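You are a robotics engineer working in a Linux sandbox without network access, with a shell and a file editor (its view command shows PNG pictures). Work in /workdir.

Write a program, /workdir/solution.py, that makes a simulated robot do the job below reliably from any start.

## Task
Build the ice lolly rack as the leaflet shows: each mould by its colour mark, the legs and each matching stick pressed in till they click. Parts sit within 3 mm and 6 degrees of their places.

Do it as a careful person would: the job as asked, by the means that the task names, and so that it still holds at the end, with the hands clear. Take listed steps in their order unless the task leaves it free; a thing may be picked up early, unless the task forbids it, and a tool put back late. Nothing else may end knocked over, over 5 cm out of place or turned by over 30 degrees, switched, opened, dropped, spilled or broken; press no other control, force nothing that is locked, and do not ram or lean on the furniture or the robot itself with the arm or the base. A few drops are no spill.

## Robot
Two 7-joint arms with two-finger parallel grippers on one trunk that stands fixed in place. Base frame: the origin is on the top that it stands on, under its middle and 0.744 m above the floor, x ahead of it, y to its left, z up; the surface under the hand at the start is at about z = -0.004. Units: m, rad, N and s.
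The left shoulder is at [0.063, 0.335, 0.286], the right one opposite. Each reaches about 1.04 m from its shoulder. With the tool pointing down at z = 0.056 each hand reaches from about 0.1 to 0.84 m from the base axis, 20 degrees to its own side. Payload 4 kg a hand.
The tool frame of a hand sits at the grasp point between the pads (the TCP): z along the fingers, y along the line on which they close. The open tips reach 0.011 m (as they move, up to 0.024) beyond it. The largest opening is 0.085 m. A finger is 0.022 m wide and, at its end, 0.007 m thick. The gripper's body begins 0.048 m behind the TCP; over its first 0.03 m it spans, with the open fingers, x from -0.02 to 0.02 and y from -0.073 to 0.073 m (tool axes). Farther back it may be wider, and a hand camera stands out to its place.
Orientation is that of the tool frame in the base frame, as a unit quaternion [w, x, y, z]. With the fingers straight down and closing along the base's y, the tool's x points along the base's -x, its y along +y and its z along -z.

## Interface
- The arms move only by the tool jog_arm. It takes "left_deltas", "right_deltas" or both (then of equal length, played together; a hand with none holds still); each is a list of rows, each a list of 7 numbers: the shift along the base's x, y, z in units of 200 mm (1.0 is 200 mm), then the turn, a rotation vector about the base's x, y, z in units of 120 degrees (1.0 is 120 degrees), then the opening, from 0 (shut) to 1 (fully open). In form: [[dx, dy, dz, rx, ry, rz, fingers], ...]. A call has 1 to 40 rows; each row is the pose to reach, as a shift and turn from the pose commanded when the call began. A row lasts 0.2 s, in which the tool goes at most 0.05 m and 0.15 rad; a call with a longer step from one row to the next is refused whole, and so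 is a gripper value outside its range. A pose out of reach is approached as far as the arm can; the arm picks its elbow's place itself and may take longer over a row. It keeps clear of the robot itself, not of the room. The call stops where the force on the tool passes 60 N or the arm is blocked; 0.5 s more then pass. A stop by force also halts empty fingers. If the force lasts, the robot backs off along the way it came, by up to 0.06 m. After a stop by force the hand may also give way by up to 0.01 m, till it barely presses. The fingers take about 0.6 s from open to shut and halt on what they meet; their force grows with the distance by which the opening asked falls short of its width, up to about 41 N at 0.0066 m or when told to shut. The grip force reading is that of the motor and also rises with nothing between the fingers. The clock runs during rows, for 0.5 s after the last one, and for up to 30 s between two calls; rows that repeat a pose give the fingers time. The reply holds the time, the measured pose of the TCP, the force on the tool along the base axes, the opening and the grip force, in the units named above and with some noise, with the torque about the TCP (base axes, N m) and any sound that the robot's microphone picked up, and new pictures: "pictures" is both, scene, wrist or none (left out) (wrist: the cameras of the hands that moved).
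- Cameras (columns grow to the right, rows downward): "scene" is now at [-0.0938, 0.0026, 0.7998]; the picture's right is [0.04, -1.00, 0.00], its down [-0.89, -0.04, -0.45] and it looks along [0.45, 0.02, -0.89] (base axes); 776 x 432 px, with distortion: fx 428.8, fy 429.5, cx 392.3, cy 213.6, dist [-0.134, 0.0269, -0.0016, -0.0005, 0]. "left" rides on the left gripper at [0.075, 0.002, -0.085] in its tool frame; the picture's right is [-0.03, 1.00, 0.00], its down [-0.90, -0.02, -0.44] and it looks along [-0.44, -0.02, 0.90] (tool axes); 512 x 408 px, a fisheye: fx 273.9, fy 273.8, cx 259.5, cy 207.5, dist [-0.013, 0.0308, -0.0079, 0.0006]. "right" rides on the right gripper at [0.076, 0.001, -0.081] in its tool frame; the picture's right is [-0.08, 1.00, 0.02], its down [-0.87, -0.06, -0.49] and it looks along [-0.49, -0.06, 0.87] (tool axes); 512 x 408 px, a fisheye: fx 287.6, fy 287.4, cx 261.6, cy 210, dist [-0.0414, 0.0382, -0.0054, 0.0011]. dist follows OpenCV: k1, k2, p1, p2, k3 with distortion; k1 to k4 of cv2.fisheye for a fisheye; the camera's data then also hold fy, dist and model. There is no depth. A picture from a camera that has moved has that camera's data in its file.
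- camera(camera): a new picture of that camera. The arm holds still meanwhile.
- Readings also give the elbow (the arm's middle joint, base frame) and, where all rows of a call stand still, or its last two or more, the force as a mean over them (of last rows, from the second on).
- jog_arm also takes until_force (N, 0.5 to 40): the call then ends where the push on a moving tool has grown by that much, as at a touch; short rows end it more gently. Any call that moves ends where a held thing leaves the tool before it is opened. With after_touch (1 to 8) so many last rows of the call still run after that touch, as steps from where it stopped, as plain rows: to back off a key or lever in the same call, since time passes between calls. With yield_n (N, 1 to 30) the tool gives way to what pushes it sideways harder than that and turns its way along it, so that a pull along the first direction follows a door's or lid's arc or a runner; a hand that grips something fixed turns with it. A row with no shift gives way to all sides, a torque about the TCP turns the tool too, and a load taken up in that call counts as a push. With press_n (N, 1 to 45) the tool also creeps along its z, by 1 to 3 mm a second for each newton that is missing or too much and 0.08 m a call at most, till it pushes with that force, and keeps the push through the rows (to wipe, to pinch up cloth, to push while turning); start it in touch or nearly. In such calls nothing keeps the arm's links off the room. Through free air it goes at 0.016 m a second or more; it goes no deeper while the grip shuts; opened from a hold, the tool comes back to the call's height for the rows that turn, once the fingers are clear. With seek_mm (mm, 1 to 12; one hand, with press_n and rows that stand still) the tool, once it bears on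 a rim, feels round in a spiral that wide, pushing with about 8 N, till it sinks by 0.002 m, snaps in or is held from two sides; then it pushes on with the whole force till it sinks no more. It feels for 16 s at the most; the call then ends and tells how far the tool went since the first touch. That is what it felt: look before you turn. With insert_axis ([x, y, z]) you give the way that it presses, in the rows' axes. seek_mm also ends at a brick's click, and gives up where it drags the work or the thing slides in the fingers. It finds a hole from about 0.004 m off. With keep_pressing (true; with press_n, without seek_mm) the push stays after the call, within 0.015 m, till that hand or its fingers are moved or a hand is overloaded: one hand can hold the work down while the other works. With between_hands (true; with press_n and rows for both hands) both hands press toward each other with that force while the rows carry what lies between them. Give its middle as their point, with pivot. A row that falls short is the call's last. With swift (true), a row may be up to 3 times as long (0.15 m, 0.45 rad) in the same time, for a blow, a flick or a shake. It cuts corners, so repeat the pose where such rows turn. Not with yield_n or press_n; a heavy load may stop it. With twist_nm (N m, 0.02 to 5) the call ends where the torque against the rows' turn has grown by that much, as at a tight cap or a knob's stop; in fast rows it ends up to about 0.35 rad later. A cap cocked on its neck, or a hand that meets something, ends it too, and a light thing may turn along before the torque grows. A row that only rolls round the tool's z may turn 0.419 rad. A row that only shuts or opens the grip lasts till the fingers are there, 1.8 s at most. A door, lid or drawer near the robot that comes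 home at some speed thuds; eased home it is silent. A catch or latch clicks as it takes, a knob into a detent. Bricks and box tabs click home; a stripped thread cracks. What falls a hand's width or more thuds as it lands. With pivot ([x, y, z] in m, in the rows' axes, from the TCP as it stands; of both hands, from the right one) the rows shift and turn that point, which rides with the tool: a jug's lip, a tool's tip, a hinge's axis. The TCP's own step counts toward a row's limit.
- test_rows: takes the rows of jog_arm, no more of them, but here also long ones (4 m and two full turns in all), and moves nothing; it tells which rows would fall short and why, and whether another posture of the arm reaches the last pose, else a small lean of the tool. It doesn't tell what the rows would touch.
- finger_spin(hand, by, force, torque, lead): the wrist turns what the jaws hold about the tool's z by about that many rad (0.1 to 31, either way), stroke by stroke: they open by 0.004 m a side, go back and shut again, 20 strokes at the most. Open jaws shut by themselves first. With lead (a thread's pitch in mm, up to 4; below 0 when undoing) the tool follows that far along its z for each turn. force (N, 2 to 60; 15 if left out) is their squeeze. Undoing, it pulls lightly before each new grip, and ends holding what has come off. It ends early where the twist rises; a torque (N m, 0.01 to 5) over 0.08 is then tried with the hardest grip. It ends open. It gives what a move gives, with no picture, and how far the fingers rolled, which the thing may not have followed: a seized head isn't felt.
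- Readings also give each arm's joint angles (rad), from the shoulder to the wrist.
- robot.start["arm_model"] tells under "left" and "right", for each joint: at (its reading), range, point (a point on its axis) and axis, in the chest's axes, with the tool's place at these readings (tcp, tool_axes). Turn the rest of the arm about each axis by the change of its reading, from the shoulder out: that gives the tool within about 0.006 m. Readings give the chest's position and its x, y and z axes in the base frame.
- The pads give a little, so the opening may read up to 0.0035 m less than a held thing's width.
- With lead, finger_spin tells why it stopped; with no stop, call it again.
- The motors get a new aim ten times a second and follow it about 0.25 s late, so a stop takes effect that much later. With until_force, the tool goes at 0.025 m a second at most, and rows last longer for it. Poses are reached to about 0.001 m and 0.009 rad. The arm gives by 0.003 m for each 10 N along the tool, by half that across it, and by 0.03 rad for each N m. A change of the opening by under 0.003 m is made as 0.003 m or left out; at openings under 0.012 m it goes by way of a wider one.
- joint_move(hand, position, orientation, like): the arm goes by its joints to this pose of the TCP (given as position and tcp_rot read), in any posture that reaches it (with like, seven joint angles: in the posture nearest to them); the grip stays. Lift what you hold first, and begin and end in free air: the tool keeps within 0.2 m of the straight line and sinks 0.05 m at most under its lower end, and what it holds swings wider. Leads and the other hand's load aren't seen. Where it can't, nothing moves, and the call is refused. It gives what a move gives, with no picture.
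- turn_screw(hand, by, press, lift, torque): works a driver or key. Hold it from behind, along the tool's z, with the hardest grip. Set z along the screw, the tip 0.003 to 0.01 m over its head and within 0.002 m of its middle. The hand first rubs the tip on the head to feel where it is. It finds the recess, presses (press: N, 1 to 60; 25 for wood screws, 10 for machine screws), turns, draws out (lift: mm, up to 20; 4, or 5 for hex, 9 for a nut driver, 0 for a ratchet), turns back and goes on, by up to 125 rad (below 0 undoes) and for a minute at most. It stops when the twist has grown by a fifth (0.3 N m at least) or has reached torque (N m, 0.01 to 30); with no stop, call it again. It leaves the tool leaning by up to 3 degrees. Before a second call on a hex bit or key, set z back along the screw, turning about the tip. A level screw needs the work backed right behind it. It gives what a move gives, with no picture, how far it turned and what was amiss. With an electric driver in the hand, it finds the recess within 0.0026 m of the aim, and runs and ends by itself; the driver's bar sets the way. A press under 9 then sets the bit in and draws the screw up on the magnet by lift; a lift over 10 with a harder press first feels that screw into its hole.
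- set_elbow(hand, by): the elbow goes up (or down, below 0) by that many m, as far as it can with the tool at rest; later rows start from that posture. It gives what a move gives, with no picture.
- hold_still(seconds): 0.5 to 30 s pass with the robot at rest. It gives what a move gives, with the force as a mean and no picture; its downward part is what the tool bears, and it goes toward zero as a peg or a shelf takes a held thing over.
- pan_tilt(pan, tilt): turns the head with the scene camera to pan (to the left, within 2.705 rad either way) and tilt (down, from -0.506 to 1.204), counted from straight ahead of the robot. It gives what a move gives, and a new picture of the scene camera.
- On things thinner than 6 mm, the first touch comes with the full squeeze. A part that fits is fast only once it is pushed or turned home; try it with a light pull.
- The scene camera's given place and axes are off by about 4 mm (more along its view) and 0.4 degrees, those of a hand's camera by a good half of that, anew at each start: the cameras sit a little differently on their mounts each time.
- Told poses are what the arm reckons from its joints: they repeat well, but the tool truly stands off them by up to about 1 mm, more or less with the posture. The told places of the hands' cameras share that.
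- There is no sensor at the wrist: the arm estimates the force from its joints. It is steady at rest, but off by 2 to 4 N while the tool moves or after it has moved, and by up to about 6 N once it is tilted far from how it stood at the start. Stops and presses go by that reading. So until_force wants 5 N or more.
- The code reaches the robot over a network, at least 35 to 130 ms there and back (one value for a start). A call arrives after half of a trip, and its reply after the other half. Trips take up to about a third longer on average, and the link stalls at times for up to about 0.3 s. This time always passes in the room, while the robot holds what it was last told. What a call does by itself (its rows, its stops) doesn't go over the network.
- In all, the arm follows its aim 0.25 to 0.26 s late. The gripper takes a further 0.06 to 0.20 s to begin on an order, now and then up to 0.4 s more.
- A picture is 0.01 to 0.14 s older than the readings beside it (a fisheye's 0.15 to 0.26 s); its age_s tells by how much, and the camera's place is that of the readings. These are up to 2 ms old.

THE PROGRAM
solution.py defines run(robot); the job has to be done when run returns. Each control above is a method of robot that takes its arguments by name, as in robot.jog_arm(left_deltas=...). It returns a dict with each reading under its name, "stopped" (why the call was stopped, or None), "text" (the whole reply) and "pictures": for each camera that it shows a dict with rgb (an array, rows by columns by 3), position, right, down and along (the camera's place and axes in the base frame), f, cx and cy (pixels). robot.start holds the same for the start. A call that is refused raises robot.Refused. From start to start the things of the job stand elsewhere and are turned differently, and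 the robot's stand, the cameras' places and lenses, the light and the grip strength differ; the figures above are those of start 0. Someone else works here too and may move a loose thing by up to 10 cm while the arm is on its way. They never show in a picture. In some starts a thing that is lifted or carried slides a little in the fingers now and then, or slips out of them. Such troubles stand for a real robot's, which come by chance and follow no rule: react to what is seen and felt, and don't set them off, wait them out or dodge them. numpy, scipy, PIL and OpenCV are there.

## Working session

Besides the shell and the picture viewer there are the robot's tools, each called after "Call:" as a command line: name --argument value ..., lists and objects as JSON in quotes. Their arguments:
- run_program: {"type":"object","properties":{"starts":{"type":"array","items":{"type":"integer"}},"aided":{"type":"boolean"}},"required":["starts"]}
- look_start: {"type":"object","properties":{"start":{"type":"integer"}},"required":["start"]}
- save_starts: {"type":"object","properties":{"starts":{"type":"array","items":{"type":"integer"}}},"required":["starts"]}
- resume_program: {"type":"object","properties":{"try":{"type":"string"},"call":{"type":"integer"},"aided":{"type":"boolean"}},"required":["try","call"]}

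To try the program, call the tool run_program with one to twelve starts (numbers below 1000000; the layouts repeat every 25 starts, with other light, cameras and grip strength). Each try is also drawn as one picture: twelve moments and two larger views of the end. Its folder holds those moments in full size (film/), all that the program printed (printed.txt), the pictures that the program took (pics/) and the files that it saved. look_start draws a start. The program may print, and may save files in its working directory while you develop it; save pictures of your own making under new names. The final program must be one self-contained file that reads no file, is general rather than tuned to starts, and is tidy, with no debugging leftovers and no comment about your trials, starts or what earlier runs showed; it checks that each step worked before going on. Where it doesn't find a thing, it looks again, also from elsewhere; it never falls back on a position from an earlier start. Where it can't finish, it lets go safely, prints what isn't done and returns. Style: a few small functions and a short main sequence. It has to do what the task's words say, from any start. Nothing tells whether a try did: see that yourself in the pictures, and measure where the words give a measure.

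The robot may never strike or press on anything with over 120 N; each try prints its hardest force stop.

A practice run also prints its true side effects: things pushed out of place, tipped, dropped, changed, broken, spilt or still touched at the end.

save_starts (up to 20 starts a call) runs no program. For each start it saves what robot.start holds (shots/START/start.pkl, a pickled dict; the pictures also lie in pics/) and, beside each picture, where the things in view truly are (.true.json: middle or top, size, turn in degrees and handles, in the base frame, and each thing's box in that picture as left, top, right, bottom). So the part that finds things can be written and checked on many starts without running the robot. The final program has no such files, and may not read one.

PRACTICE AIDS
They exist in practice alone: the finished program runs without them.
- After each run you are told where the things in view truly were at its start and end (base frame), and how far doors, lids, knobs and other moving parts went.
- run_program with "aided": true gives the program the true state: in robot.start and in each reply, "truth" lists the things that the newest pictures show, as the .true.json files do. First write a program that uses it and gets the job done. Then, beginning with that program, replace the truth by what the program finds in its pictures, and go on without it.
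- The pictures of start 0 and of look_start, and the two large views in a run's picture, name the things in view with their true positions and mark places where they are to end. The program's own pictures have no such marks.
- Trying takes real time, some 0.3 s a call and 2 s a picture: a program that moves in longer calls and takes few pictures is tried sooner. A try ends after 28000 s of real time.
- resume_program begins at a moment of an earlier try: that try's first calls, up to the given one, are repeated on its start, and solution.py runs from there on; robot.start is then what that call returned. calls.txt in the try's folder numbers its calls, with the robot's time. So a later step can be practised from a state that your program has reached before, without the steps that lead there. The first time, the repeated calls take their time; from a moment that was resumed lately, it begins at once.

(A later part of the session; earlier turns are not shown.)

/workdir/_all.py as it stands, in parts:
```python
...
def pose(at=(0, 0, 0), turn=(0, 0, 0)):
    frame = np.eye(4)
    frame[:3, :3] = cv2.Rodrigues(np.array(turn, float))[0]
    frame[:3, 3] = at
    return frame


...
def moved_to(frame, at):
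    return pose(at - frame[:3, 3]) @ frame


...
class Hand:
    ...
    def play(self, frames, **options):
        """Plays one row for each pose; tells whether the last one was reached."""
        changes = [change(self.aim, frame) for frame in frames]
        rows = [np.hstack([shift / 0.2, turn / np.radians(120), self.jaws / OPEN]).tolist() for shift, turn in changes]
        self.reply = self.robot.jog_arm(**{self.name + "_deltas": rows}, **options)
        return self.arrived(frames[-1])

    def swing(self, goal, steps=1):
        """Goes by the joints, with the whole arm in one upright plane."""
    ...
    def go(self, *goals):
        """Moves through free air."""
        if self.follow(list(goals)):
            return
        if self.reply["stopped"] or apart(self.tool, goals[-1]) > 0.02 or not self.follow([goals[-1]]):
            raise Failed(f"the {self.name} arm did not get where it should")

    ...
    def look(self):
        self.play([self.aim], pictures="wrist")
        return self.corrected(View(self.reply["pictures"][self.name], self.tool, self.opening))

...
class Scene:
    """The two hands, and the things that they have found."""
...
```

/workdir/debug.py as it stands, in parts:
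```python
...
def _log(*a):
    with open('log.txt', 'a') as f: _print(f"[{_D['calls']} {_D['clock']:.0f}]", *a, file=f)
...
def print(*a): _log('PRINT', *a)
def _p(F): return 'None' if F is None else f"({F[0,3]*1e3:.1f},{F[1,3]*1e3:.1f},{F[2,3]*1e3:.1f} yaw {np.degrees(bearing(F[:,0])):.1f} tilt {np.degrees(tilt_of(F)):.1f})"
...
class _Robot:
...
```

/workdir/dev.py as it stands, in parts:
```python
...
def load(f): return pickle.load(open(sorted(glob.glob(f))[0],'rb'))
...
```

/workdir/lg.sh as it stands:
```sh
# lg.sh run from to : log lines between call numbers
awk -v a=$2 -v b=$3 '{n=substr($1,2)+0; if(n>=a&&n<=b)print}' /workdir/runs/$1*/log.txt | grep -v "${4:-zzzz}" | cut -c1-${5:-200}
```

```bash
cd /workdir && cat res.sh res.py build.sh; cat xp.py | head -40; python - <<'E'
import pickle
s=pickle.load(open('shots/0/start.pkl','rb'))
print(s['arm_model']['left'])
E
sed -n 410,418p runs/019_start105/calls.txt | cut -c1-400
```

```text
cd /workdir; echo "{\"run\":\"$1\",\"view\":$2}" > res.json; sh build.sh debug res; python -c "
import pickle;print('call',pickle.load(open('runs/$1/v%03d.pkl'%$2,'rb'))['call'])"
# ======== resume wrapper: state from the view taken at the resumed call
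import glob as _glob, json as _json
def _survey(sc):
    spec = _json.load(open('/workdir/res.json'))
    st = _pk.load(open(f"/workdir/runs/{spec['run']}/v{spec['view']:03d}.pkl", 'rb'))['state']
    sc.table, sc.middle = st['table'], st['middle']; size = _D['size'] = st['size']
    sc.base = make_base(size); sc.base.frame = st['things'][0][1]
    sc.stand, plate = make_stand(size), make_plate(size, sc.base)
    sc.parts = [make_leg(size, sc.base, k) for k in SOCKETS] + [plate] + [make_mould(size, plate, c) for c in HUES]
    sc.plate, sc.site = plate, make_site(size, sc.base)
    sc.parts += [make_stick(size, m, c) for m, c in zip(sc.parts[3:], HUES)]
    sc.legs, sc.moulds, sc.sticks = sc.parts[:2], sc.parts[3:11], sc.parts[11:]
    sc.things = [sc.base, make_leaflet(), sc.stand] + sc.parts
    for t, (name, F, inr) in zip(sc.things, st['things']):
        t.frame = F
        t.built = inr
    sc.room = level(sc.things[1].frame[:3, 3], bearing(sc.things[1].frame[:, 0]))
    sc.bare, sc.spots = _pk.load(open(f"/workdir/runs/{spec['run']}/ground.pkl", 'rb'))
    for h in sc.hands:
        H = st['hands'][h.name]; h.camera_error, h.hold, h.jaws, h.purpose = H['error'], H['hold'], H['grip'], H.get('purpose', 'seat')
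        h.part = None if H['part'] is None else sc.things[H['part']]
Scene.survey = _survey
cd /workdir
python - "$@" <<'P'
import glob,sys
src='\n\n'.join(open(f).read() for f in sorted(glob.glob('/workdir/p[0-9]_*.py')))
if len(sys.argv)>1: src+='\n\n'+''.join(open('/workdir/'+f+'.py').read() for f in sys.argv[1:])
open('/workdir/solution.py','w').write(src)
compile(src,'solution.py','exec')
P
from mot import *
class X(Bot):
    def G(b,h,p=None,*a,**k):
        t=k.pop('t',0); b.go(h,p,*a,hold=k.pop('hold',2),**k); L=b.last
        log(b.n,h,L[h+'_position'],L[h+'_opening'],L[h+'_ft_force'],L[h+'_wrist_torque'],L.get('clock'),L.get('heard',''),(L['stopped'] or '')[:90])
        x=[l for l in L['text'].split('\n') if not l.startswith(('left_','right_','chest','head','clock','stopped')) and 'joints allow' not in l and 'picture' not in l]
        if x: log('   TEXT',x)
        if t: log('   q',L[h+'_joint angles'],L[h+'_elbow'])
    def TR(b,h,*names):
        b.go(h,hold=1,pictures='wrist')
        for t in b.last['truth']:
            if any(n in t['name'] for n in names): log('   truth',t['name'],t['centre'],t['yaw'],t['tilt'],t['foot_top_z'])
{'at': [0.49393, 0.50859, -0.22218, 1.42454, 0.11397, 1.22156, 2.41449], 'range': [[-3.05433, 3.05433], [-2.19911, 2.19911], [-3.05433, 3.05433], [0.03491, 2.53073], [-3.05433, 3.05433], [-2.04204, 2.04204], [-3.05433, 3.05433]], 'point': [[0.06, 0.33, -0.1283], [0.0625, 0.3347, 0.0], [0.1558, 0.2918, 0.1838], [0.2419, 0.2383, 0.3682], [0.3841, 0.1031, 0.2975], [0.4582, 0.0367, 0.2612], [0.458, 0.0366, 0.0938]], 'axis': [[0.0, 0.0, -1.0], [0.4741, 0.8805, 0.0], [0.4287, -0.2308, 0.8735], [0.632, 0.7675, -0.1073], [0.7012, -0.6253, -0.3425], [0.6654, 0.7465, -0.0005], [-0.0007, -0.0001, -1.0]], 'slides': [False, False, False, False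, False, False, False], 'tcp': [0.4579, 0.0366, -0.0483], 'tool_axes': [[-1.0, 0.0009, 0.0007], [0.0009, 1.0, -0.0001], [-0.0007, -0.0001, -1.0]]}
410 815.2 s jog_arm
411 817.8 s jog_arm
412 821.5 s jog_arm
413 825.0 s joint_move
414 829.3 s joint_move
415 832.5 s joint_move
416 835.3 s joint_move
417 837.8 s joint_move
418 840.4 s jog_arm
```

```bash
cd /workdir && cat > x2.py <<'E'
def run(robot):
    r=_Robot(robot)
    sc=Scene(r); L=sc.left; L.jaws=0
    start=L.aim
    axis=start[:3,1]
    def at(a): return moved_to(pose(turn=axis*a)@start, start[:3,3])
    _log(_p(start), start[:3,2], at(0.2)[:3,2])
    for a in np.arange(1,8)*0.1:
        try: L.swing(at(a))
        except r.Refused as e:
            _log('refused at',a,str(e))
            ok=L.play([at(a)]*2)
            _log('jog',ok,L.joints,L.reply['left_elbow'],L.reply['text'][-300:])
    for a in (0.6,0.4,0.2,0):
        try: L.swing(at(a))
        except r.Refused as e: _log('refused at',a,str(e))
    L.look()
E
sh build.sh debug x2
```

```text
(no output)
```

Call:
resume_program --try "019_start105" --call 414 --aided true

```text
start 105: the program ran to its end; ended at 848 s after 12 calls; force stops 0; side effects: lo blue stick is still touched; picture: runs/020_start105/film.png
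truly, at the start (base frame, m): rack plate middle [0.192, -0.499, 0.023], turned -90.0 degrees; red mould middle [0.375, -0.578, 0.05], turned -108.0 degrees; orange mould middle [0.459, -0.586, 0.05], turned -95.0 degrees; yellow mould middle [0.381, -0.514, 0.05], turned -95.0 degrees; green mould middle [0.393, -0.386, 0.05], turned -86.0 degrees; teal mould middle [0.471, -0.458, 0.05], turned 85.0 degrees; blue mould middle [0.465, -0.522, 0.05], turned -106.0 degrees; purple mould middle [0.387, -0.45, 0.05], turned 85.0 degrees; pink mould middle [0.481, -0.211, 0.045], turned -42.0 degrees; rack leg middle [0.305, 0.17, 0.05], turned -159.0 degrees; rack leg middle [0.295, 0.106, 0.05], turned 87.0 degrees; red stick middle [0.419, 0.174, 0.061], turned 78.0 degrees; orange stick middle [0.467, -0.043, 0.01], turned -161.0 degrees; yellow stick middle [0.506, 0.234, 0.061], turned 87.0 degrees; green stick middle [0.415, 0.11, 0.061], turned 68.0 degrees; teal stick middle [0.499, 0.105, 0.061], turned 103.0 degrees
truly, at the end (base frame, m): rack plate middle [0.346, -0.159, 0.106], turned -93.0 degrees; red mould middle [0.313, -0.072, 0.064], turned -93.0 degrees; orange mould middle [0.31, -0.128, 0.064], turned -93.0 degrees; yellow mould middle [0.305, -0.184, 0.064], turned -93.0 degrees; green mould middle [0.303, -0.24, 0.064], turned -93.0 degrees; teal mould middle [0.39, -0.077, 0.064], turned 87.0 degrees; blue mould middle [0.386, -0.132, 0.064], turned -93.0 degrees; purple mould middle [0.383, -0.188, 0.064], turned 87.0 degrees; pink mould middle [0.379, -0.244, 0.064], turned -93.0 degrees; rack leg middle [0.34, -0.282, 0.051], turned -93.0 degrees; rack leg middle [0.353, -0.037, 0.051], turned 87.0 degrees; red stick middle [0.419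, 0.175, 0.061], turned 78.0 degrees; orange stick middle [0.189, -0.082, 0.011], turned 11.0 degrees; yellow stick middle [0.505, 0.235, 0.061], turned 87.0 degrees; green stick middle [0.415, 0.111, 0.061], turned 68.0 degrees; teal stick middle [0.39, -0.077, 0.107], turned 87.0 degrees
```

```bash
cd /workdir && cut -c1-420 runs/020_start105/log.txt
```

```text
[0 0] (407.7,-144.7,338.8 yaw -55.0 tilt 107.8) [ 0.5557 -0.7734 -0.305 ] [ 0.5793 -0.8077 -0.1097]
[1 831]    joint_move left [0.887, 0.274, -0.045, 2.257, 0.017, -0.651, 0.005] -> [0.922, 0.344, -0.003, 2.323, 0.028, -0.888, -0.012] [ 0.2  0.1 -0.3] None
[2 832]    joint_move left [0.922, 0.344, -0.003, 2.323, 0.028, -0.888, -0.012] -> [0.923, 0.431, -0.003, 2.37, 0.023, -1.124, -0.005] [-0.8 -0.3 -0.6] None
[3 834]    joint_move left [0.923, 0.431, -0.003, 2.37, 0.023, -1.124, -0.005] -> [0.922, 0.534, -0.003, 2.398, 0.023, -1.356, 0.0] [ 0.2 -0.7  0.1] None
[4 835]    joint_move left [0.922, 0.534, -0.003, 2.398, 0.023, -1.356, 0.0] -> [0.922, 0.637, -0.003, 2.409, 0.023, -1.566, 0.002] [-0.1 -0.3  0.3] None
[5 836]    joint_move left [0.922, 0.637, -0.003, 2.409, 0.023, -1.566, 0.002] -> [0.922, 0.754, -0.003, 2.4, 0.023, -1.777, 0.007] [-0.4  0.6 -0.7] None
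[6 838]    joint_move left [0.922, 0.754, -0.003, 2.4, 0.023, -1.777, 0.007] -> [0.923, 0.85, -0.002, 2.367, 0.024, -1.936, 0.01] [ 0.5 -0.2 -0.3] None
[7 839]    joint_move left [0.923, 0.85, -0.002, 2.367, 0.024, -1.936, 0.01] -> [0.661, 0.99, -0.347, 2.311, 0.215, -2.046, 0.344] [ 0.  -0.1  0.2] None
[8 841]    joint_move left [0.661, 0.99, -0.347, 2.311, 0.215, -2.046, 0.344] -> [0.916, 0.848, -0.007, 2.368, 0.031, -1.936, 0.01] [0.1 0.  0.2] None
[9 843]    joint_move left [0.916, 0.848, -0.007, 2.368, 0.031, -1.936, 0.01] -> [0.909, 0.641, -0.016, 2.409, 0.03, -1.571, 0.007] [-0.1  0.1 -0.2] None
[10 845]    joint_move left [0.909, 0.641, -0.016, 2.409, 0.03, -1.571, 0.007] -> [0.929, 0.428, 0.009, 2.368, 0.035, -1.117, -0.012] [ 0.3 -0.1  0.2] None
[11 847]    joint_move left [0.929, 0.428, 0.009, 2.368, 0.035, -1.117, -0.012] -> [0.925, 0.271, 0.002, 2.257, 0.042, -0.646, -0.023] [-0.3  0.1  0.6] None
[12 848]   view 1 left (407.4,-144.7,339.1 yaw -55.0 tilt 107.8)
```

```bash
cd /workdir && sh lg.sh 019_start113 50 99 'view\|recognise' 700
```

```text
[53 113]   fit measure_base ? sup 0.39 seen 280 moved [-0.8 -0.9  0. ] [0.  0.  0.1] 
[53 113]   fit measure_base ? sup 0.51 seen 284 moved [-1.  -1.6 -0.6] [0.  0.  0.3] 
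[53 113]   fit measure_base ? sup 0.51 seen 292 moved [-0.1  0.2  0.1] [ 0.  0. -0.] 
[53 113]   fit measure_base ? sup 0.45 seen 296 moved [ 0.  -0.1 -0.1] [0. 0. 0.] 
[53 113]   fit measure_base ? sup 0.59 seen 302 moved [-0.5 -0.5 -1. ] [ 0.   0.  -0.1] 
[53 113]   fit measure_base ? sup 0.59 seen 310 moved [1.  0.7 0.7] [0. 0. 0.] 
[53 113]   fit measure_base ? sup 0.47 seen 313 moved [0.6 1.3 0.1] [ 0.  0. -0.] 
[53 113]   fit measure_base ? sup 0.43 seen 315 moved [-0.4 -0.1 -0.6] [ 0.  0. -0.] 
[53 113]   fit measure_base ? sup 0.47 seen 322 moved [-0.6  1.1 -0.1] [ 0.   0.  -0.2] 
[53 113] base 1.0092088468157625 (250.7,-236.8,20.1 yaw 84.3 tilt 0.0) table -8.979330781039643e-05
[54 144] MAKE_ROOM leg
[54 144]   grip pink mould right (385.2,-389.3,112.9 yaw 30.4 tilt 179.8) w 26.2 cost 0.09 crowd 0.00 seat at [ -0.  -0. -14.] 0.1s
[54 144]   grip pink mould right (385.2,-389.3,112.9 yaw 30.4 tilt 179.8) w 26.2 cost 0.09 crowd 0.00 seat at [ -0.  -0. -14.] 0.1s
[54 144]   grip green mould right (307.4,-401.8,115.2 yaw -2.2 tilt 170.3) w 26.2 cost 0.26 crowd 0.04 seat at [  0.   0. -12.] 0.1s
[54 144]   grip green mould NONE
[54 144]   grip green mould right (307.4,-401.8,115.2 yaw -2.2 tilt 170.3) w 26.2 cost 0.26 crowd 0.04 seat at [  0.   0. -12.] 0.1s
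[54 144]   grip green mould right (307.4,-401.8,115.2 yaw -2.2 tilt 170.3) w 26.2 cost 0.26 crowd 0.04 seat at [  0.   0. -12.] 0.1s
[60 158]   fit inspect green mould sup 0.84 seen 52 moved [ 0.2 -0.6 -0.9] [ 0.  -0.  -0.6] err [ 0.5 -0.2  2.4] dyaw 0.2 truetilt 0 age 0
[60 158]   grip green mould right (307.5,-402.4,114.3 yaw -2.8 tilt 170.3) w 26.2 cost 0.26 crowd 0.04 seat at [  0.  -0. -12.] 0.0s
[64 164]    right {'until_force': 8} pos [0.3074, -0.4022, 0.1139] F [-0.9, -1.6, 2.3] open 0.0365 heard None None
[65 166]   grasped green mould 0.026 expected 0.0262
[67 169] LAY_DOWN right
[69 175]    right {'until_force': 8} pos [0.4639, -0.5733, 0.1143] F [-0.8, -1.0, 0.4] open 0.026 heard None TOUCH
[80 196]   grip orange stick left (399.4,-32.6,113.4 yaw -116.4 tilt 178.0) w 10.5 cost 0.32 crowd 0.08 seat at [-0. -0. 12.] 0.1s
[80 196]   grip orange stick left (399.4,-32.6,113.4 yaw -116.4 tilt 178.0) w 10.5 cost 0.32 crowd 0.08 seat at [-0. -0. 12.] 0.0s
[81 198]    set_elbow right [0.1601, -0.5031, 0.656] -> [0.1699, -0.4588, 0.671] [ 0.  -0.1  0.2] None
[82 200] BUILD_IN leg
[82 200]   grip leg left (189.6,150.3,99.4 yaw -73.0 tilt 170.3) w 6.1 cost 0.39 crowd 0.00 seat at [  0.  -0. -20.] 0.0s
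[83 201]    set_elbow right [0.154, -0.4438, 0.68] -> [0.1641, -0.4129, 0.6849] [ 0.1  0.1 -0.2] None
[89 214]   fit inspect leg sup 0.80 seen 92 moved [-1.1  0.4  1.6] [0.  0.  0.3] err [ 0.3 -0.3  4. ] dyaw 0.2 truetilt 0 age 0
[89 214]   grip leg left (188.5,150.7,101.0 yaw -72.8 tilt 170.3) w 6.1 cost 0.39 crowd 0.00 seat at [  0.  -0. -20.] 0.0s
[93 221]    left {'until_force': 8} pos [0.1887, 0.1504, 0.1008] F [0.5, -1.3, 1.4] open 0.0156 heard None None
[94 222]   grasped leg 0.0061 expected 0.0061
[96 226] LINE_UP left
[98 232]    SHORT left want (234.7,-350.8,141.8 yaw 174.3 tilt 170.0) got (233.2,-332.7,227.9 yaw 178.0 tilt 170.3) [1.424, 1.007, 0.169, 0.492, 0.016, 1.597, 1.841] ['left hand out of reach, approached as far as the arm can: row 8 (row 8: the arm would meet the other arm; short by 0.006 m and 0.017 rad)', "left joints allow a turn about the tool's z of: [1.222, -5.061]"]
[98 232] PRINT the left arm did not get where it should; trying again
[99 232] BUILD_IN leg
[99 232] LINE_UP left
```

```bash
cd /workdir && sh lg.sh 019_start114 50 187 'recognise .* \(mould\|stick\)' 230
```

```text
[51 108]   view 14 right (465.6,-284.4,211.5 yaw -25.2 tilt 179.8)
[54 114]   view 15 right (456.7,-150.6,212.0 yaw 32.3 tilt 179.8)
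[57 118]   view 16 right (339.4,-85.5,211.6 yaw 89.7 tilt 179.7)
[60 123]   view 17 right (221.8,-149.5,211.7 yaw 147.0 tilt 180.0)
[60 123]   fit measure_base ? sup 0.35 seen 280 moved [-0.6  1.  -0.1] [0.  0.  0.1] 
[60 123]   fit measure_base ? sup 0.36 seen 284 moved [-1.1  1.  -0.2] [0.  0.  0.2] 
[60 123]   fit measure_base ? sup 0.46 seen 292 moved [-1.3  2.   0.1] [ 0.   0.  -0.1] 
[60 123]   fit measure_base ? sup 0.45 seen 296 moved [0.1 0.  0.2] [ 0.  0. -0.] 
[60 123]   fit measure_base ? sup 0.44 seen 304 moved [-0.   0.1 -0.1] [0. 0. 0.] 
[60 123]   fit measure_base ? sup 0.61 seen 312 moved [-0.8  0.2 -0.9] [0.  0.  0.1] 
[60 123]   fit measure_base ? sup 0.60 seen 316 moved [0.6 0.  0.8] [0. 0. 0.] 
[60 123]   fit measure_base ? sup 0.60 seen 320 moved [ 1.5 -2.   2.8] [ 0.   0.  -0.1] 
[60 123]   fit measure_base ? sup 0.46 seen 328 moved [ 0.1  0.3 -0.3] [0.  0.  0.1] 
[60 123] base 1.031077231314732 (318.1,94.7,16.5 yaw -86.0 tilt 0.0) table -0.004083172282738641
[60 123]   recognise stick stand  sup 0.59 seen 592 (474.8,425.3,68.9 yaw -96.0 tilt 0.0)  0.8s
[60 123]   recognise plate  sup 0.76 seen 728 (198.3,-77.3,13.9 yaw 92.9 tilt 3.4) err [-0.7  0.3 -0.8] dyaw -0.1 truetilt 3 age 0 8.9s
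[60 123]   recognise leg  sup 0.75 seen 94 (331.9,486.7,91.6 yaw 67.1 tilt 0.0) err [-0.1 -0.3  0.9] dyaw 0.1 truetilt 0 age 0 2.8s
[60 123]   recognise leg  sup 0.74 seen 94 (317.9,394.5,91.7 yaw 56.1 tilt 0.0) err [-0.1 -0.5  1. ] dyaw 0.1 truetilt 0 age 0 3.2s
[61 155] MAKE_ROOM leg
[61 155]   grip pink mould right (452.1,-29.9,112.0 yaw 29.2 tilt 179.8) w 26.8 cost 0.09 crowd 0.00 seat at [ -0.   0. -14.] 0.2s
[61 155]   grip pink mould right (452.1,-29.9,112.0 yaw 29.2 tilt 179.8) w 26.8 cost 0.09 crowd 0.00 seat at [ -0.   0. -14.] 0.1s
[61 155]   grip orange mould right (309.3,-127.5,115.7 yaw 97.5 tilt 180.0) w 26.8 cost 0.21 crowd 0.00 seat at [  0.  -0. -14.] 0.2s
[61 155]   grip orange mould right (309.3,-127.5,115.7 yaw 97.5 tilt 180.0) w 26.8 cost 0.21 crowd 0.00 seat at [  0.  -0. -14.] 0.1s
[61 155]   grip pink stick left (335.0,316.1,24.0 yaw 0.3 tilt 167.4) w 54.8 cost 3.78 crowd 0.08 carry at [  9. -12.  30.] 13.2s
[61 155]   grip pink stick left (335.0,316.1,24.0 yaw 0.3 tilt 167.4) w 54.8 cost 3.78 crowd 0.08 carry at [  9. -12.  30.] 10.9s
[61 155] BUILD_IN leg
[61 155]   grip leg left (331.9,486.7,94.2 yaw 67.1 tilt 180.0) w 6.2 cost 0.12 crowd 0.00 seat at [ -0.   0. -21.] 0.2s
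[65 167]   view 18 left (332.1,487.2,211.1 yaw -18.9 tilt 179.8)
[68 173]   view 19 left (331.5,486.6,210.8 yaw 67.2 tilt 179.7)
[68 173]   fit inspect leg sup 0.79 seen 94 moved [-0.2  0.3  1.7] [ 0.   0.  -0.1] err [-0.3  0.   2.6] dyaw 0.0 truetilt 0 age 0
[68 173]   grip leg left (331.7,487.0,95.9 yaw 67.0 tilt 180.0) w 6.2 cost 0.12 crowd 0.00 seat at [ -0.   0. -21.] 0.1s
[72 180]    left {'until_force': 8} pos [0.3317, 0.4869, 0.096] F [0.4, 0.6, 1.9] open 0.016 heard None None
[73 182]   grasped leg 0.0061 expected 0.0062
[75 185] LINE_UP left
[77 189]   view 20 left (310.3,212.1,138.6 yaw 3.8 tilt 179.8)
[77 189]   fit line_up leg sup 0.30 seen 40 moved [ 1.5  0.1 -0. ] [-0.   0.2  0. ] err [1.6 0.2 6.1] dyaw -0.2 truetilt 0 age 0
[77 189]   fit line_up base sup 0.85 seen 179 moved [-0.3 -1.1  0. ] [ 0.   0.  -0.1] 
[79 191]    left {'until_force': 8} pos [0.3099, 0.2107, 0.1157] F [-0.6, 1.4, 0.7] open 0.0061 heard None TOUCH
[80 197]    left {'press_n': 10, 'seek_mm': 4} pos [0.3105, 0.2119, 0.1013] F [-0.1, -0.5, 1.8] open 0.0061 heard snap it sank and bears again, or is held from two sides
[81 199]    left {'press_n': 1} pos [0.3105, 0.2119, 0.1013] F [-1.3, 0.2, 1.3] open 0.0061 heard None None
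[84 204] MAKE_ROOM leg
[84 204]   grip pink mould right (452.1,-29.9,112.0 yaw 29.2 tilt 179.8) w 26.8 cost 0.09 crowd 0.00 seat at [ -0.   0. -14.] 0.0s
[84 204]   grip pink mould right (452.1,-29.9,112.0 yaw 29.2 tilt 179.8) w 26.8 cost 0.09 crowd 0.00 seat at [ -0.   0. -14.] 0.0s
[84 204]   grip orange mould right (309.3,-127.5,115.7 yaw 97.5 tilt 180.0) w 26.8 cost 0.21 crowd 0.00 seat at [  0.  -0. -14.] 0.0s
[84 204]   grip orange mould right (309.3,-127.5,115.7 yaw 97.5 tilt 180.0) w 26.8 cost 0.21 crowd 0.00 seat at [  0.  -0. -14.] 0.0s
[84 204]   grip pink stick left (335.0,316.1,24.0 yaw 0.3 tilt 167.4) w 54.8 cost 3.78 crowd 0.08 carry at [  9. -12.  30.] 1.8s
[84 204]   grip pink stick left (335.0,316.1,24.0 yaw 0.3 tilt 167.4) w 54.8 cost 3.78 crowd 0.08 carry at [  9. -12.  30.] 1.8s
[84 204]   grip orange stick left (499.3,72.8,39.1 yaw 87.4 tilt 180.0) w 14.5 cost 0.21 crowd 0.01 pass at [  0.  -9. -37.] 0.2s
[84 204]   grip orange stick left (499.3,72.8,39.1 yaw 87.4 tilt 180.0) w 14.5 cost 0.21 crowd 0.01 pass at [  0.  -9. -37.] 0.2s
[84 204]   grip plate left (198.2,-75.6,42.0 yaw -87.1 tilt 176.6) w 6.2 cost 1.14 crowd 0.17 seat at [-0. -0.  4.] 0.0s
[86 212]   view 21 left (198.2,-76.7,210.5 yaw -1.1 tilt 179.7)
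[89 218]   view 22 left (198.0,-77.6,211.4 yaw -87.1 tilt 179.9)
[89 218]   fit inspect plate sup 0.95 seen 726 moved [0.3 0.4 0.6] [-0.2  0.4 -0.3] err [-0.3  0.7 -0.2] dyaw -0.4 truetilt 3 age 0
[89 218]   grip plate left (198.8,-75.1,42.6 yaw -87.4 tilt 176.4) w 6.2 cost 1.14 crowd 0.17 seat at [ 0. -0.  4.] 0.0s
[90 219]    set_elbow left [0.191, 0.2019, 0.6649] -> [0.1661, 0.197, 0.6711] [ 0.   0.  -0.5] None
[94 226]    left {'until_force': 8} pos [0.1988, -0.0755, 0.0423] F [0.0, -0.4, -0.2] open 0.0157 heard None None
[95 228]   grasped plate 0.0061 expected 0.0062
[96 229]    left {} pos [0.1992, -0.0756, 0.1124] F [0.1, 0.5, -0.5] open 0.0 heard None the held thing left the tool
[96 229] PRINT the plate slipped out of the fingers; trying again
[97 231]    set_elbow left [0.1899, 0.162, 0.649] -> [0.162, 0.153, 0.654] [-0.1  0.   0. ] None
[98 232] MAKE_ROOM leg
[98 232]   grip pink mould right (452.1,-29.9,112.0 yaw 29.2 tilt 179.8) w 26.8 cost 0.09 crowd 0.00 seat at [ -0.   0. -14.] 0.0s
[98 232]   grip pink mould right (452.1,-29.9,112.0 yaw 29.2 tilt 179.8) w 26.8 cost 0.09 crowd 0.00 seat at [ -0.   0. -14.] 0.0s
[98 232]   grip orange mould right (309.3,-127.5,115.7 yaw 97.5 tilt 180.0) w 26.8 cost 0.21 crowd 0.00 seat at [  0.  -0. -14.] 0.0s
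[98 232]   grip orange mould right (309.3,-127.5,115.7 yaw 97.5 tilt 180.0) w 26.8 cost 0.21 crowd 0.00 seat at [  0.  -0. -14.] 0.0s
[98 232]   grip pink stick left (335.0,316.1,24.0 yaw 0.3 tilt 167.4) w 54.8 cost 3.78 crowd 0.08 carry at [  9. -12.  30.] 1.7s
[98 232]   grip pink stick left (335.0,316.1,24.0 yaw 0.3 tilt 167.4) w 54.8 cost 3.78 crowd 0.08 carry at [  9. -12.  30.] 2.1s
[98 232]   grip orange stick left (499.3,72.8,39.1 yaw 87.4 tilt 180.0) w 14.5 cost 0.21 crowd 0.01 pass at [  0.  -9. -37.] 0.2s
[98 232]   grip orange stick left (499.3,72.8,39.1 yaw 87.4 tilt 180.0) w 14.5 cost 0.21 crowd 0.01 pass at [  0.  -9. -37.] 0.2s
[98 232]   grip plate left (199.2,-75.2,112.7 yaw -87.5 tilt 176.3) w 6.2 cost 1.14 crowd 0.17 seat at [-0.  0.  4.] 0.0s
[100 242]   view 23 left (199.2,-77.2,210.9 yaw -1.8 tilt 179.9)
[103 248]   view 24 left (199.4,-76.7,210.8 yaw -87.6 tilt 179.8)
[103 248]   fit inspect plate sup 0.14 seen 728 moved [ 2.8 -0.9 -1.7] [ 0.1 -9.9  0.8] err [ 2.3 -1.4 68. ] dyaw 0.6 truetilt 3 age 0
[107 257]   view 25 right (245.8,-114.1,210.9 yaw -38.4 tilt 179.6)
[110 264]   view 26 right (213.5,-18.5,211.1 yaw 76.4 tilt 179.9)
[113 270]   view 27 right (139.7,-88.2,210.7 yaw -169.2 tilt 179.7)
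[113 270]   recognise plate  sup 0.91 seen 726 (197.5,-76.9,14.8 yaw 92.8 tilt 3.3) err [-0.4 -0.4  0.1] dyaw 0.8 truetilt 3 age 0 0.9s
[113 270]   grip plate left (197.6,-71.1,44.2 yaw -87.1 tilt 167.0) w 6.2 cost 1.30 crowd 0.17 seat at [ 0. -0.  6.] 0.1s
[120 290]    left {'until_force': 8} pos [0.1975, -0.0713, 0.0436] F [0.3, -0.3, 2.1] open 0.0163 heard None None
[121 292]   grasped plate 0.0061 expected 0.0062
[123 295] BUILD_IN leg
[123 295]   grip leg right (313.4,387.7,96.6 yaw 56.1 tilt 160.5) w 6.2 cost 1.68 crowd 0.00 seat at [ -0.   0. -18.] 0.0s
[128 309]   view 28 right (267.0,249.3,211.1 yaw 141.9 tilt 179.9)
[129 311]    set_elbow right [0.2599, -0.064, 0.5439] -> [0.2099, -0.056, 0.568] [ 0.3  0.1 -0.3] None
[132 316]   view 29 right (267.1,249.5,210.8 yaw 55.9 tilt 179.8)
[132 316]   fit inspect leg sup 0.71 seen 94 moved [-2.  -2.   1.7] [0.  0.  0.5] err [-2.1 -2.4  2.7] dyaw 0.6 truetilt 0 age 0
[132 316]   grip leg right (311.4,385.7,98.3 yaw 56.6 tilt 160.5) w 6.2 cost 1.67 crowd 0.00 seat at [ -0.  -0. -18.] 0.0s
[133 318]    set_elbow left [0.1931, 0.3699, 0.6831] -> [0.1701, 0.383, 0.688] [0.  0.3 0.1] None
[138 328]    right {'until_force': 8} pos [0.3115, 0.3859, 0.0981] F [0.8, -0.4, 2.8] open 0.016 heard None None
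[139 330]   grasped leg 0.0061 expected 0.0062
[141 334] LINE_UP right
[143 339]   view 30 right (318.1,-23.9,141.8 yaw 4.0 tilt 160.4)
[143 339]   fit line_up leg sup 0.22 seen 45 moved [2.4 0.2 0.9] [-0.  0. -0.] err [-0.5 -0.3  3. ] dyaw -0.1 truetilt 0 age 0
[143 339]   fit line_up base sup 0.78 seen 89 moved [3.2 0.7 0. ] [0.  0.  1.1] 
[145 341]    right {'until_force': 8} pos [0.324, -0.0228, 0.1136] F [-0.1, -1.4, 1.1] open 0.0061 heard None TOUCH
[146 359]    right {'press_n': 10, 'seek_mm': 4} pos [0.3225, -0.0255, 0.1087] F [2.1, 3.4, 4.1] open 0.0064 heard None None
[147 360]    SHORT right want (322.5,-25.5,118.7 yaw 4.3 tilt 159.7) got (320.9,-26.4,115.9 yaw 4.7 tilt 160.5) [1.312, 0.405, 0.316, 2.19, 0.398, 0.379, -1.306] ["right joints allow a turn about the tool's z of: [2.967, -5.236]"]
[150 363]    right {'until_force': 8} pos [0.327, -0.0244, 0.1161] F [1.4, -0.2, 0.5] open 0.0061 heard None TOUCH
[151 380]    right {'press_n': 10, 'seek_mm': 4} pos [0.3316, -0.024, 0.1126] F [-1.2, 5.3, 2.6] open 0.0064 heard None None
[152 381]    SHORT right want (331.6,-24.0,122.6 yaw 7.1 tilt 160.4) got (331.9,-29.3,119.5 yaw 7.6 tilt 160.4) [1.272, 0.403, 0.298, 2.169, 0.4, 0.4, -1.232] ["right joints allow a turn about the tool's z of: [3.142, -5.061]"]
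[155 384]    right {'until_force': 8} pos [0.3212, -0.0233, 0.1126] F [-0.6, -2.0, -0.1] open 0.0061 heard None TOUCH
[156 401]    right {'press_n': 10, 'seek_mm': 4} pos [0.3213, -0.026, 0.1051] F [-4.3, 4.2, 4.2] open 0.0064 heard None None
[157 404]    right {'press_n': 18} pos [0.3203, -0.0255, 0.1043] F [-8.6, 1.5, 17.0] open 0.0064 heard None None
[158 406]    right {'press_n': 30} pos [0.3193, -0.0248, 0.1035] F [-10.5, -0.9, 30.1] open 0.0061 heard None None
[159 409]    right {'press_n': 45} pos [0.3194, -0.0244, 0.1034] F [-10.7, -1.6, 41.2] open 0.0061 heard None None
[160 412]    right {'press_n': 1} pos [0.322, -0.0262, 0.1041] F [-0.3, 5.2, -0.2] open 0.0064 heard None None
[160 412] PRINT the leg did not go home; trying again
[161 413]    set_elbow right [0.0748, -0.1378, 0.66] -> [0.103, -0.153, 0.6649] [0.2 0.  0.1] None
[162 415]    SHORT right want (320.7,-25.5,300.0 yaw 4.7 tilt 155.1) got (323.5,-30.1,299.2 yaw 5.1 tilt 155.7) [1.206, 0.072, 0.086, 1.906, 0.431, 0.984, -1.241] ["right joints allow a turn about the tool's z of: [1.745, -4.363]"
[163 416] BUILD_IN leg
[163 416] LINE_UP right
[165 418]   view 31 right (323.4,-23.6,141.8 yaw 4.8 tilt 160.3)
[165 418]   fit line_up leg sup 0.41 seen 44 moved [1.5 0.1 0.6] [ 0.  -0.1 -0. ] err [-3.  -0.7  0.7] dyaw -0.2 truetilt 6 age 0
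[165 418]   fit line_up base sup 0.78 seen 103 moved [ 0.9 -1.   0. ] [0.  0.  0.6] 
[167 420]    right {'until_force': 8} pos [0.3258, -0.0245, 0.1162] F [1.3, 1.2, 0.2] open 0.0061 heard None TOUCH
[168 426]    right {'press_n': 10, 'seek_mm': 4} pos [0.3214, -0.0223, 0.106] F [1.0, -2.8, 0.3] open 0.0061 heard None it sank and bears again, or is held from two sides
[171 429]    right {'until_force': 8} pos [0.3283, -0.0238, 0.108] F [-0.3, -1.2, 0.1] open 0.0061 heard None TOUCH
[172 446]    right {'press_n': 10, 'seek_mm': 4} pos [0.3256, -0.0286, 0.1047] F [3.3, 7.7, 3.9] open 0.0064 heard None None
[173 449]    right {'press_n': 18} pos [0.3247, -0.0282, 0.1043] F [0.3, 5.4, 16.3] open 0.0064 heard None None
[174 452]    right {'press_n': 30} pos [0.3241, -0.0278, 0.1037] F [-4.1, 1.7, 30.6] open 0.0064 heard None None
[175 454]    right {'press_n': 45} pos [0.3239, -0.0267, 0.1035] F [-5.4, -0.2, 44.2] open 0.0064 heard None None
[176 457]    right {'press_n': 1} pos [0.3243, -0.0288, 0.1036] F [5.3, 6.5, 1.3] open 0.0064 heard None None
[176 457] PRINT the leg did not go home; trying again
[177 458]    SHORT right want (324.5,-28.1,300.0 yaw 4.8 tilt 159.4) got (323.6,-34.4,296.7 yaw 5.7 tilt 160.4) [1.1, 0.08, 0.051, 1.869, 0.319, 1.009, -1.096] ["right joints allow a turn about the tool's z of: [1.92, -4.189]"]
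[178 459] BUILD_IN leg
[178 459] LINE_UP right
[180 462]   view 32 right (325.6,-24.4,141.2 yaw 5.5 tilt 160.5)
[180 462]   fit line_up leg sup 0.32 seen 43 moved [-0.7 -0.1 -0. ] [ 0. -0.  0.] err [-7.3 -0.7 -0.5] dyaw -0.5 truetilt 11 age 0
[180 462]   fit line_up base sup 0.76 seen 106 moved [-2.  -2.9  0. ] [0.  0.  0.5] 
[182 464]    right {'until_force': 8} pos [0.3245, -0.0269, 0.104] F [-1.3, -1.7, 2.6] open 0.0064 heard None TOUCH
[183 467]    right {'press_n': 18} pos [0.3245, -0.0266, 0.1039] F [-1.8, -5.0, 17.7] open 0.0061 heard None None
[184 470]    right {'press_n': 30} pos [0.3244, -0.026, 0.1035] F [-5.5, -7.4, 31.5] open 0.0064 heard None None
[185 472]    right {'press_n': 45} pos [0.3243, -0.0256, 0.1033] F [-6.4, -9.4, 44.2] open 0.0064 heard None None
[186 475]    right {'press_n': 1} pos [0.3254, -0.027, 0.1036] F [0.1, -1.0, -1.2] open 0.0064 heard None None
[186 475] PRINT the leg did not go home; trying again
[187 476] BUILD_IN leg
[187 476] LINE_UP right
```

```bash
cd /workdir
sh lg.sh 019_start106 395 473 'zzz' 200 | grep -v 'set_elbow'
```

```text
[397 804] BUILD_IN purple stick
[397 804]   grip purple stick left (473.2,406.3,41.7 yaw -93.2 tilt 167.4) w 33.2 cost 7.87 crowd 3.29 carry at [ 0. -4. 31.] 6.1s
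[399 815]   view 73 left (459.7,439.9,207.3 yaw -2.6 tilt 179.6)
[402 822]   view 74 left (460.3,439.5,207.2 yaw -88.2 tilt 179.9)
[402 822]   fit inspect purple stick sup 0.42 seen 58 moved [ 0.3 -0.1  0.1] [-0.3 -0.5  0.3] 
[402 822]   grip purple stick left (476.0,406.7,42.8 yaw -64.3 tilt 167.4) w 23.4 cost 6.89 crowd 3.36 carry at [-0. -4. 31.] 5.0s
[406 834]    left {'until_force': 8} pos [0.4762, 0.4072, 0.0909] F [-1.5, 2.1, 0.4] open 0.0339 heard None TOUCH
[406 834] PRINT something is in the way to the purple stick; trying again
[407 835] BUILD_IN purple stick
[407 835]   grip purple stick left (476.0,406.7,42.8 yaw -64.3 tilt 167.4) w 23.4 cost 7.89 crowd 3.36 carry at [-0. -4. 31.] 5.0s
[409 846]   view 75 left (460.0,438.8,207.9 yaw 26.3 tilt 180.0)
[412 852]   view 76 left (460.5,438.6,207.0 yaw -59.6 tilt 179.9)
[412 852]   fit inspect purple stick sup 0.40 seen 61 moved [ 0.  -0.5  0.1] [-0.3  0.   0.1] 
[412 852]   grip purple stick NONE
[412 852] PRINT there is no room to take the purple stick; trying again
[413 859] BUILD_IN purple stick
[413 859]   grip purple stick NONE
[415 867]   view 77 left (457.9,379.0,206.9 yaw -92.1 tilt 179.7)
[418 874]   view 78 left (516.2,461.9,207.4 yaw 22.1 tilt 179.6)
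[422 882]   view 79 left (416.3,479.3,207.2 yaw 137.3 tilt 179.7)
[422 882]   recognise purple stick  sup 0.60 seen 91 (462.1,435.0,14.3 yaw -149.8 tilt 106.1)  0.3s
[422 882]   grip purple stick left (495.9,376.8,54.3 yaw 120.2 tilt 180.0) w 14.9 cost 5.17 crowd 1.55 carry at [  0.  -3. -69.] 6.2s
[427 898]    left {'until_force': 8} pos [0.4956, 0.3772, 0.0838] F [-0.8, 0.7, 0.4] open 0.025 heard None TOUCH
[427 898] PRINT something is in the way to the purple stick; trying again
[428 900] BUILD_IN purple stick
[428 900]   grip purple stick left (501.9,376.3,53.6 yaw -31.2 tilt 167.4) w 16.9 cost 5.38 crowd 0.68 carry at [ -2.  -3. -68.] 6.3s
[430 911]   view 80 left (462.1,435.0,207.1 yaw 63.6 tilt 179.7)
[433 917]   view 81 left (462.3,434.8,207.4 yaw -22.8 tilt 179.9)
[433 917]   fit inspect purple stick sup 0.60 seen 73 moved [-0.1  0.8  0.4] [-1.5 -1.1 -0.5] 
[433 917]   grip purple stick left (500.9,377.3,56.2 yaw -31.8 tilt 167.4) w 16.9 cost 5.17 crowd 0.46 carry at [ -2.  -3. -68.] 6.3s
[437 932]    left {'until_force': 8} pos [0.5005, 0.3771, 0.0565] F [-0.6, 0.6, 0.2] open 0.0269 heard None None
[439 935] PRINT the fingers missed the purple stick; trying again
[440 937] BUILD_IN purple stick
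[440 937]   grip purple stick left (500.9,377.3,50.2 yaw -31.8 tilt 167.4) w 16.9 cost 5.43 crowd 1.42 carry at [ -2.  -9. -66.] 6.2s
[442 949]   view 82 left (461.9,435.7,207.2 yaw 62.8 tilt 179.7)
[445 955]   view 83 left (462.2,436.0,207.0 yaw -23.3 tilt 179.9)
[445 955]   fit inspect purple stick sup 0.61 seen 71 moved [-0.2  0.1  0.2] [-2.2 -1.1 -0.1] 
[445 955]   grip purple stick left (495.6,381.0,53.8 yaw -31.8 tilt 180.0) w 16.9 cost 4.95 crowd 1.17 carry at [ -2.  -8. -66.] 5.8s
[449 969]    left {'until_force': 8} pos [0.4961, 0.3813, 0.0539] F [-2.1, 2.0, -0.3] open 0.0269 heard None None
[451 972] PRINT the fingers missed the purple stick; trying again
[452 974] BUILD_IN purple stick
[452 974]   grip purple stick left (496.2,375.3,61.4 yaw 119.5 tilt 180.0) w 14.9 cost 5.33 crowd 1.55 carry at [  0.  -3. -73.] 6.2s
[454 986]   view 84 left (461.8,436.3,207.4 yaw 42.3 tilt 179.8)
[457 992]   view 85 left (462.3,435.9,207.6 yaw 128.3 tilt 179.7)
[457 992]   fit inspect purple stick sup 0.10 seen 52 moved [-5.8  4.3 -0. ] [ -0.1  -0.5 -10. ] 
[461 1002]   view 86 left (452.5,376.5,207.3 yaw -98.9 tilt 179.9)
[464 1009]   view 87 left (519.4,452.6,207.5 yaw 15.7 tilt 179.8)
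[467 1016]   view 88 left (422.6,481.6,207.4 yaw 130.2 tilt 179.7)
[467 1016]   recognise purple stick  sup 0.22 seen 61 (448.9,393.0,11.6 yaw 138.2 tilt 105.4)  0.3s
[467 1016]   recognise purple stick FALLEN sup 0.49 seen 32 (444.7,388.4,10.0 yaw 117.9 tilt 43.0)  13.9s
[467 1016]   grip purple stick left (487.7,390.1,63.0 yaw 2.4 tilt 154.8) w 21.5 cost 4.70 crowd 0.75 carry at [-1. -2. 45.] 3.4s
[472 1046]    left {'until_force': 8} pos [0.4879, 0.3906, 0.085] F [-0.5, 1.6, 2.2] open 0.032 heard None TOUCH
[472 1046] PRINT stopped, as something is in the way to the purple stick; not built in: purple stick, pink stick, red stick, orange stick, yellow stick, green stick
[473 1048] END
```

```bash
cd /workdir && cat rp.py | head -70; python rp.py 019_start106 1.2 3 73 74 77 78 79 81 "purple stick" "stick stand"
```

```text
from dev import *
import _all
class Fake:
    start=pickle.load(open('/workdir/shots/0/start.pkl','rb'))
def rundir(r): return sorted(glob.glob(f'/workdir/runs/*{r}' if 'start' in str(r) else f'/workdir/runs/*_start{r}'))[-1]
def raw(r,n): return pickle.load(open(f'{rundir(r)}/v{n:03d}.pkl','rb'))
def count(r): return len(glob.glob(rundir(r)+'/v*.pkl'))
def getview(r,n):
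    P=raw(r,n); P['rgb']=cv2.imdecode(P['rgb'],1); v=View(P,P['tool'],P['opening']); v.P=P; v.n=n
    e=raw(r,min(count(r),max(n,6)))['state']['hands'][P['hand']]['error']; v.frame=pose(-v.tool[:3,:3]@e)@v.told; return v
def getviews(r,a,b): return [getview(r,n) for n in range(a,b+1)]
def scene_at(r,n):
    st=raw(r,n)['state']; sc=Scene(Fake); sc.table,sc.middle=st['table'],st['middle']; size=sc.size=st['size']
    sc.base=make_base(size); sc.base.frame=st['things'][0][1]
    sc.stand,plate=make_stand(size),make_plate(size,sc.base)
    sc.parts=[make_leg(size,sc.base,k) for k in SOCKETS]+[plate]+[make_mould(size,plate,c) for c in HUES]; sc.parts+=[make_stick(size,m,c) for m,c in zip(sc.parts[3:],HUES)]
    sc.plate, sc.site = plate, make_site(size, sc.base)
    sc.legs, sc.moulds, sc.sticks = sc.parts[:2], sc.parts[3:11], sc.parts[11:]
    sc.things=[sc.base,make_leaflet(),sc.stand]+sc.parts
    for t,(name,F,inr) in zip(sc.things,st['things']):
        assert t.name==name; t.frame=F
        t.built=inr
    for h in sc.hands:
        H=st['hands'][h.name]; h.aim=H['aim']; h.hold=H['hold']; h.part=None if H['part'] is None else sc.things[H['part']]
    sc.room = level(sc.things[1].frame[:3, 3], bearing(sc.things[1].frame[:, 0]))
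    sc.get=lambda n:[t for t in sc.things if t.name==n][0]
    return sc
def pf(F): return 'None' if F is None else f"({F[0,3]*1e3:.1f},{F[1,3]*1e3:.1f},{F[2,3]*1e3:.1f} yaw {np.degrees(bearing(F[:,0])):.1f} tilt {np.degrees(tilt_of(F)):.1f})"
if __name__=='__main__':
    # rp.py run scale cols n1 n2 ... [name filter]
    r=sys.argv[1]; scale=float(sys.argv[2]); cols=int(sys.argv[3]); ns=[int(a) for a in sys.argv[4:] if a.isdigit()]; names=[a for a in sys.argv[4:] if not a.isdigit()]
    ims=[]
    for n in ns:
        v=getview(r,n); items=[]
        if names:
            sc=scene_at(r,n) if len(v.P['state']['things'])>5 and v.P['state']['things'][2][1] is not None else scene_at(r,18) if count(r)>17 else pickle.load(open(f'sv/{r[-3:]}.pkl','rb')); sc.screened([v],*[t for t in sc.others() if any(k in t.name or k=='all' for k in names)]); items=[((t.look if t.stands else t.fallen or t.look).shape,t.frame) for t in sc.others() if any(k in t.name or k=='all' for k in names)]
        ims.append(label(draw(v,items,scale)[::-1,::-1],n))
    sheet(ims,cols)
def crop(v,items,at,half=60,scale=4,gain=130):
    i=draw(v,items,scale,gain); u,w=(v.project(np.array(at))*scale).astype(int); h=int(half*scale)
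    i=cv2.copyMakeBorder(i,h,h,h,h,cv2.BORDER_CONSTANT); u=np.clip(u,0,512*scale-1); w=np.clip(w,0,408*scale-1); return i[int(w):int(w)+2*h,int(u):int(u)+2*h][::-1,::-1]
def truth_of(v,name):
    ts=[t for t in v.P['truth'] or [] if name in t['name']]; return ts[0] if ts else None
```

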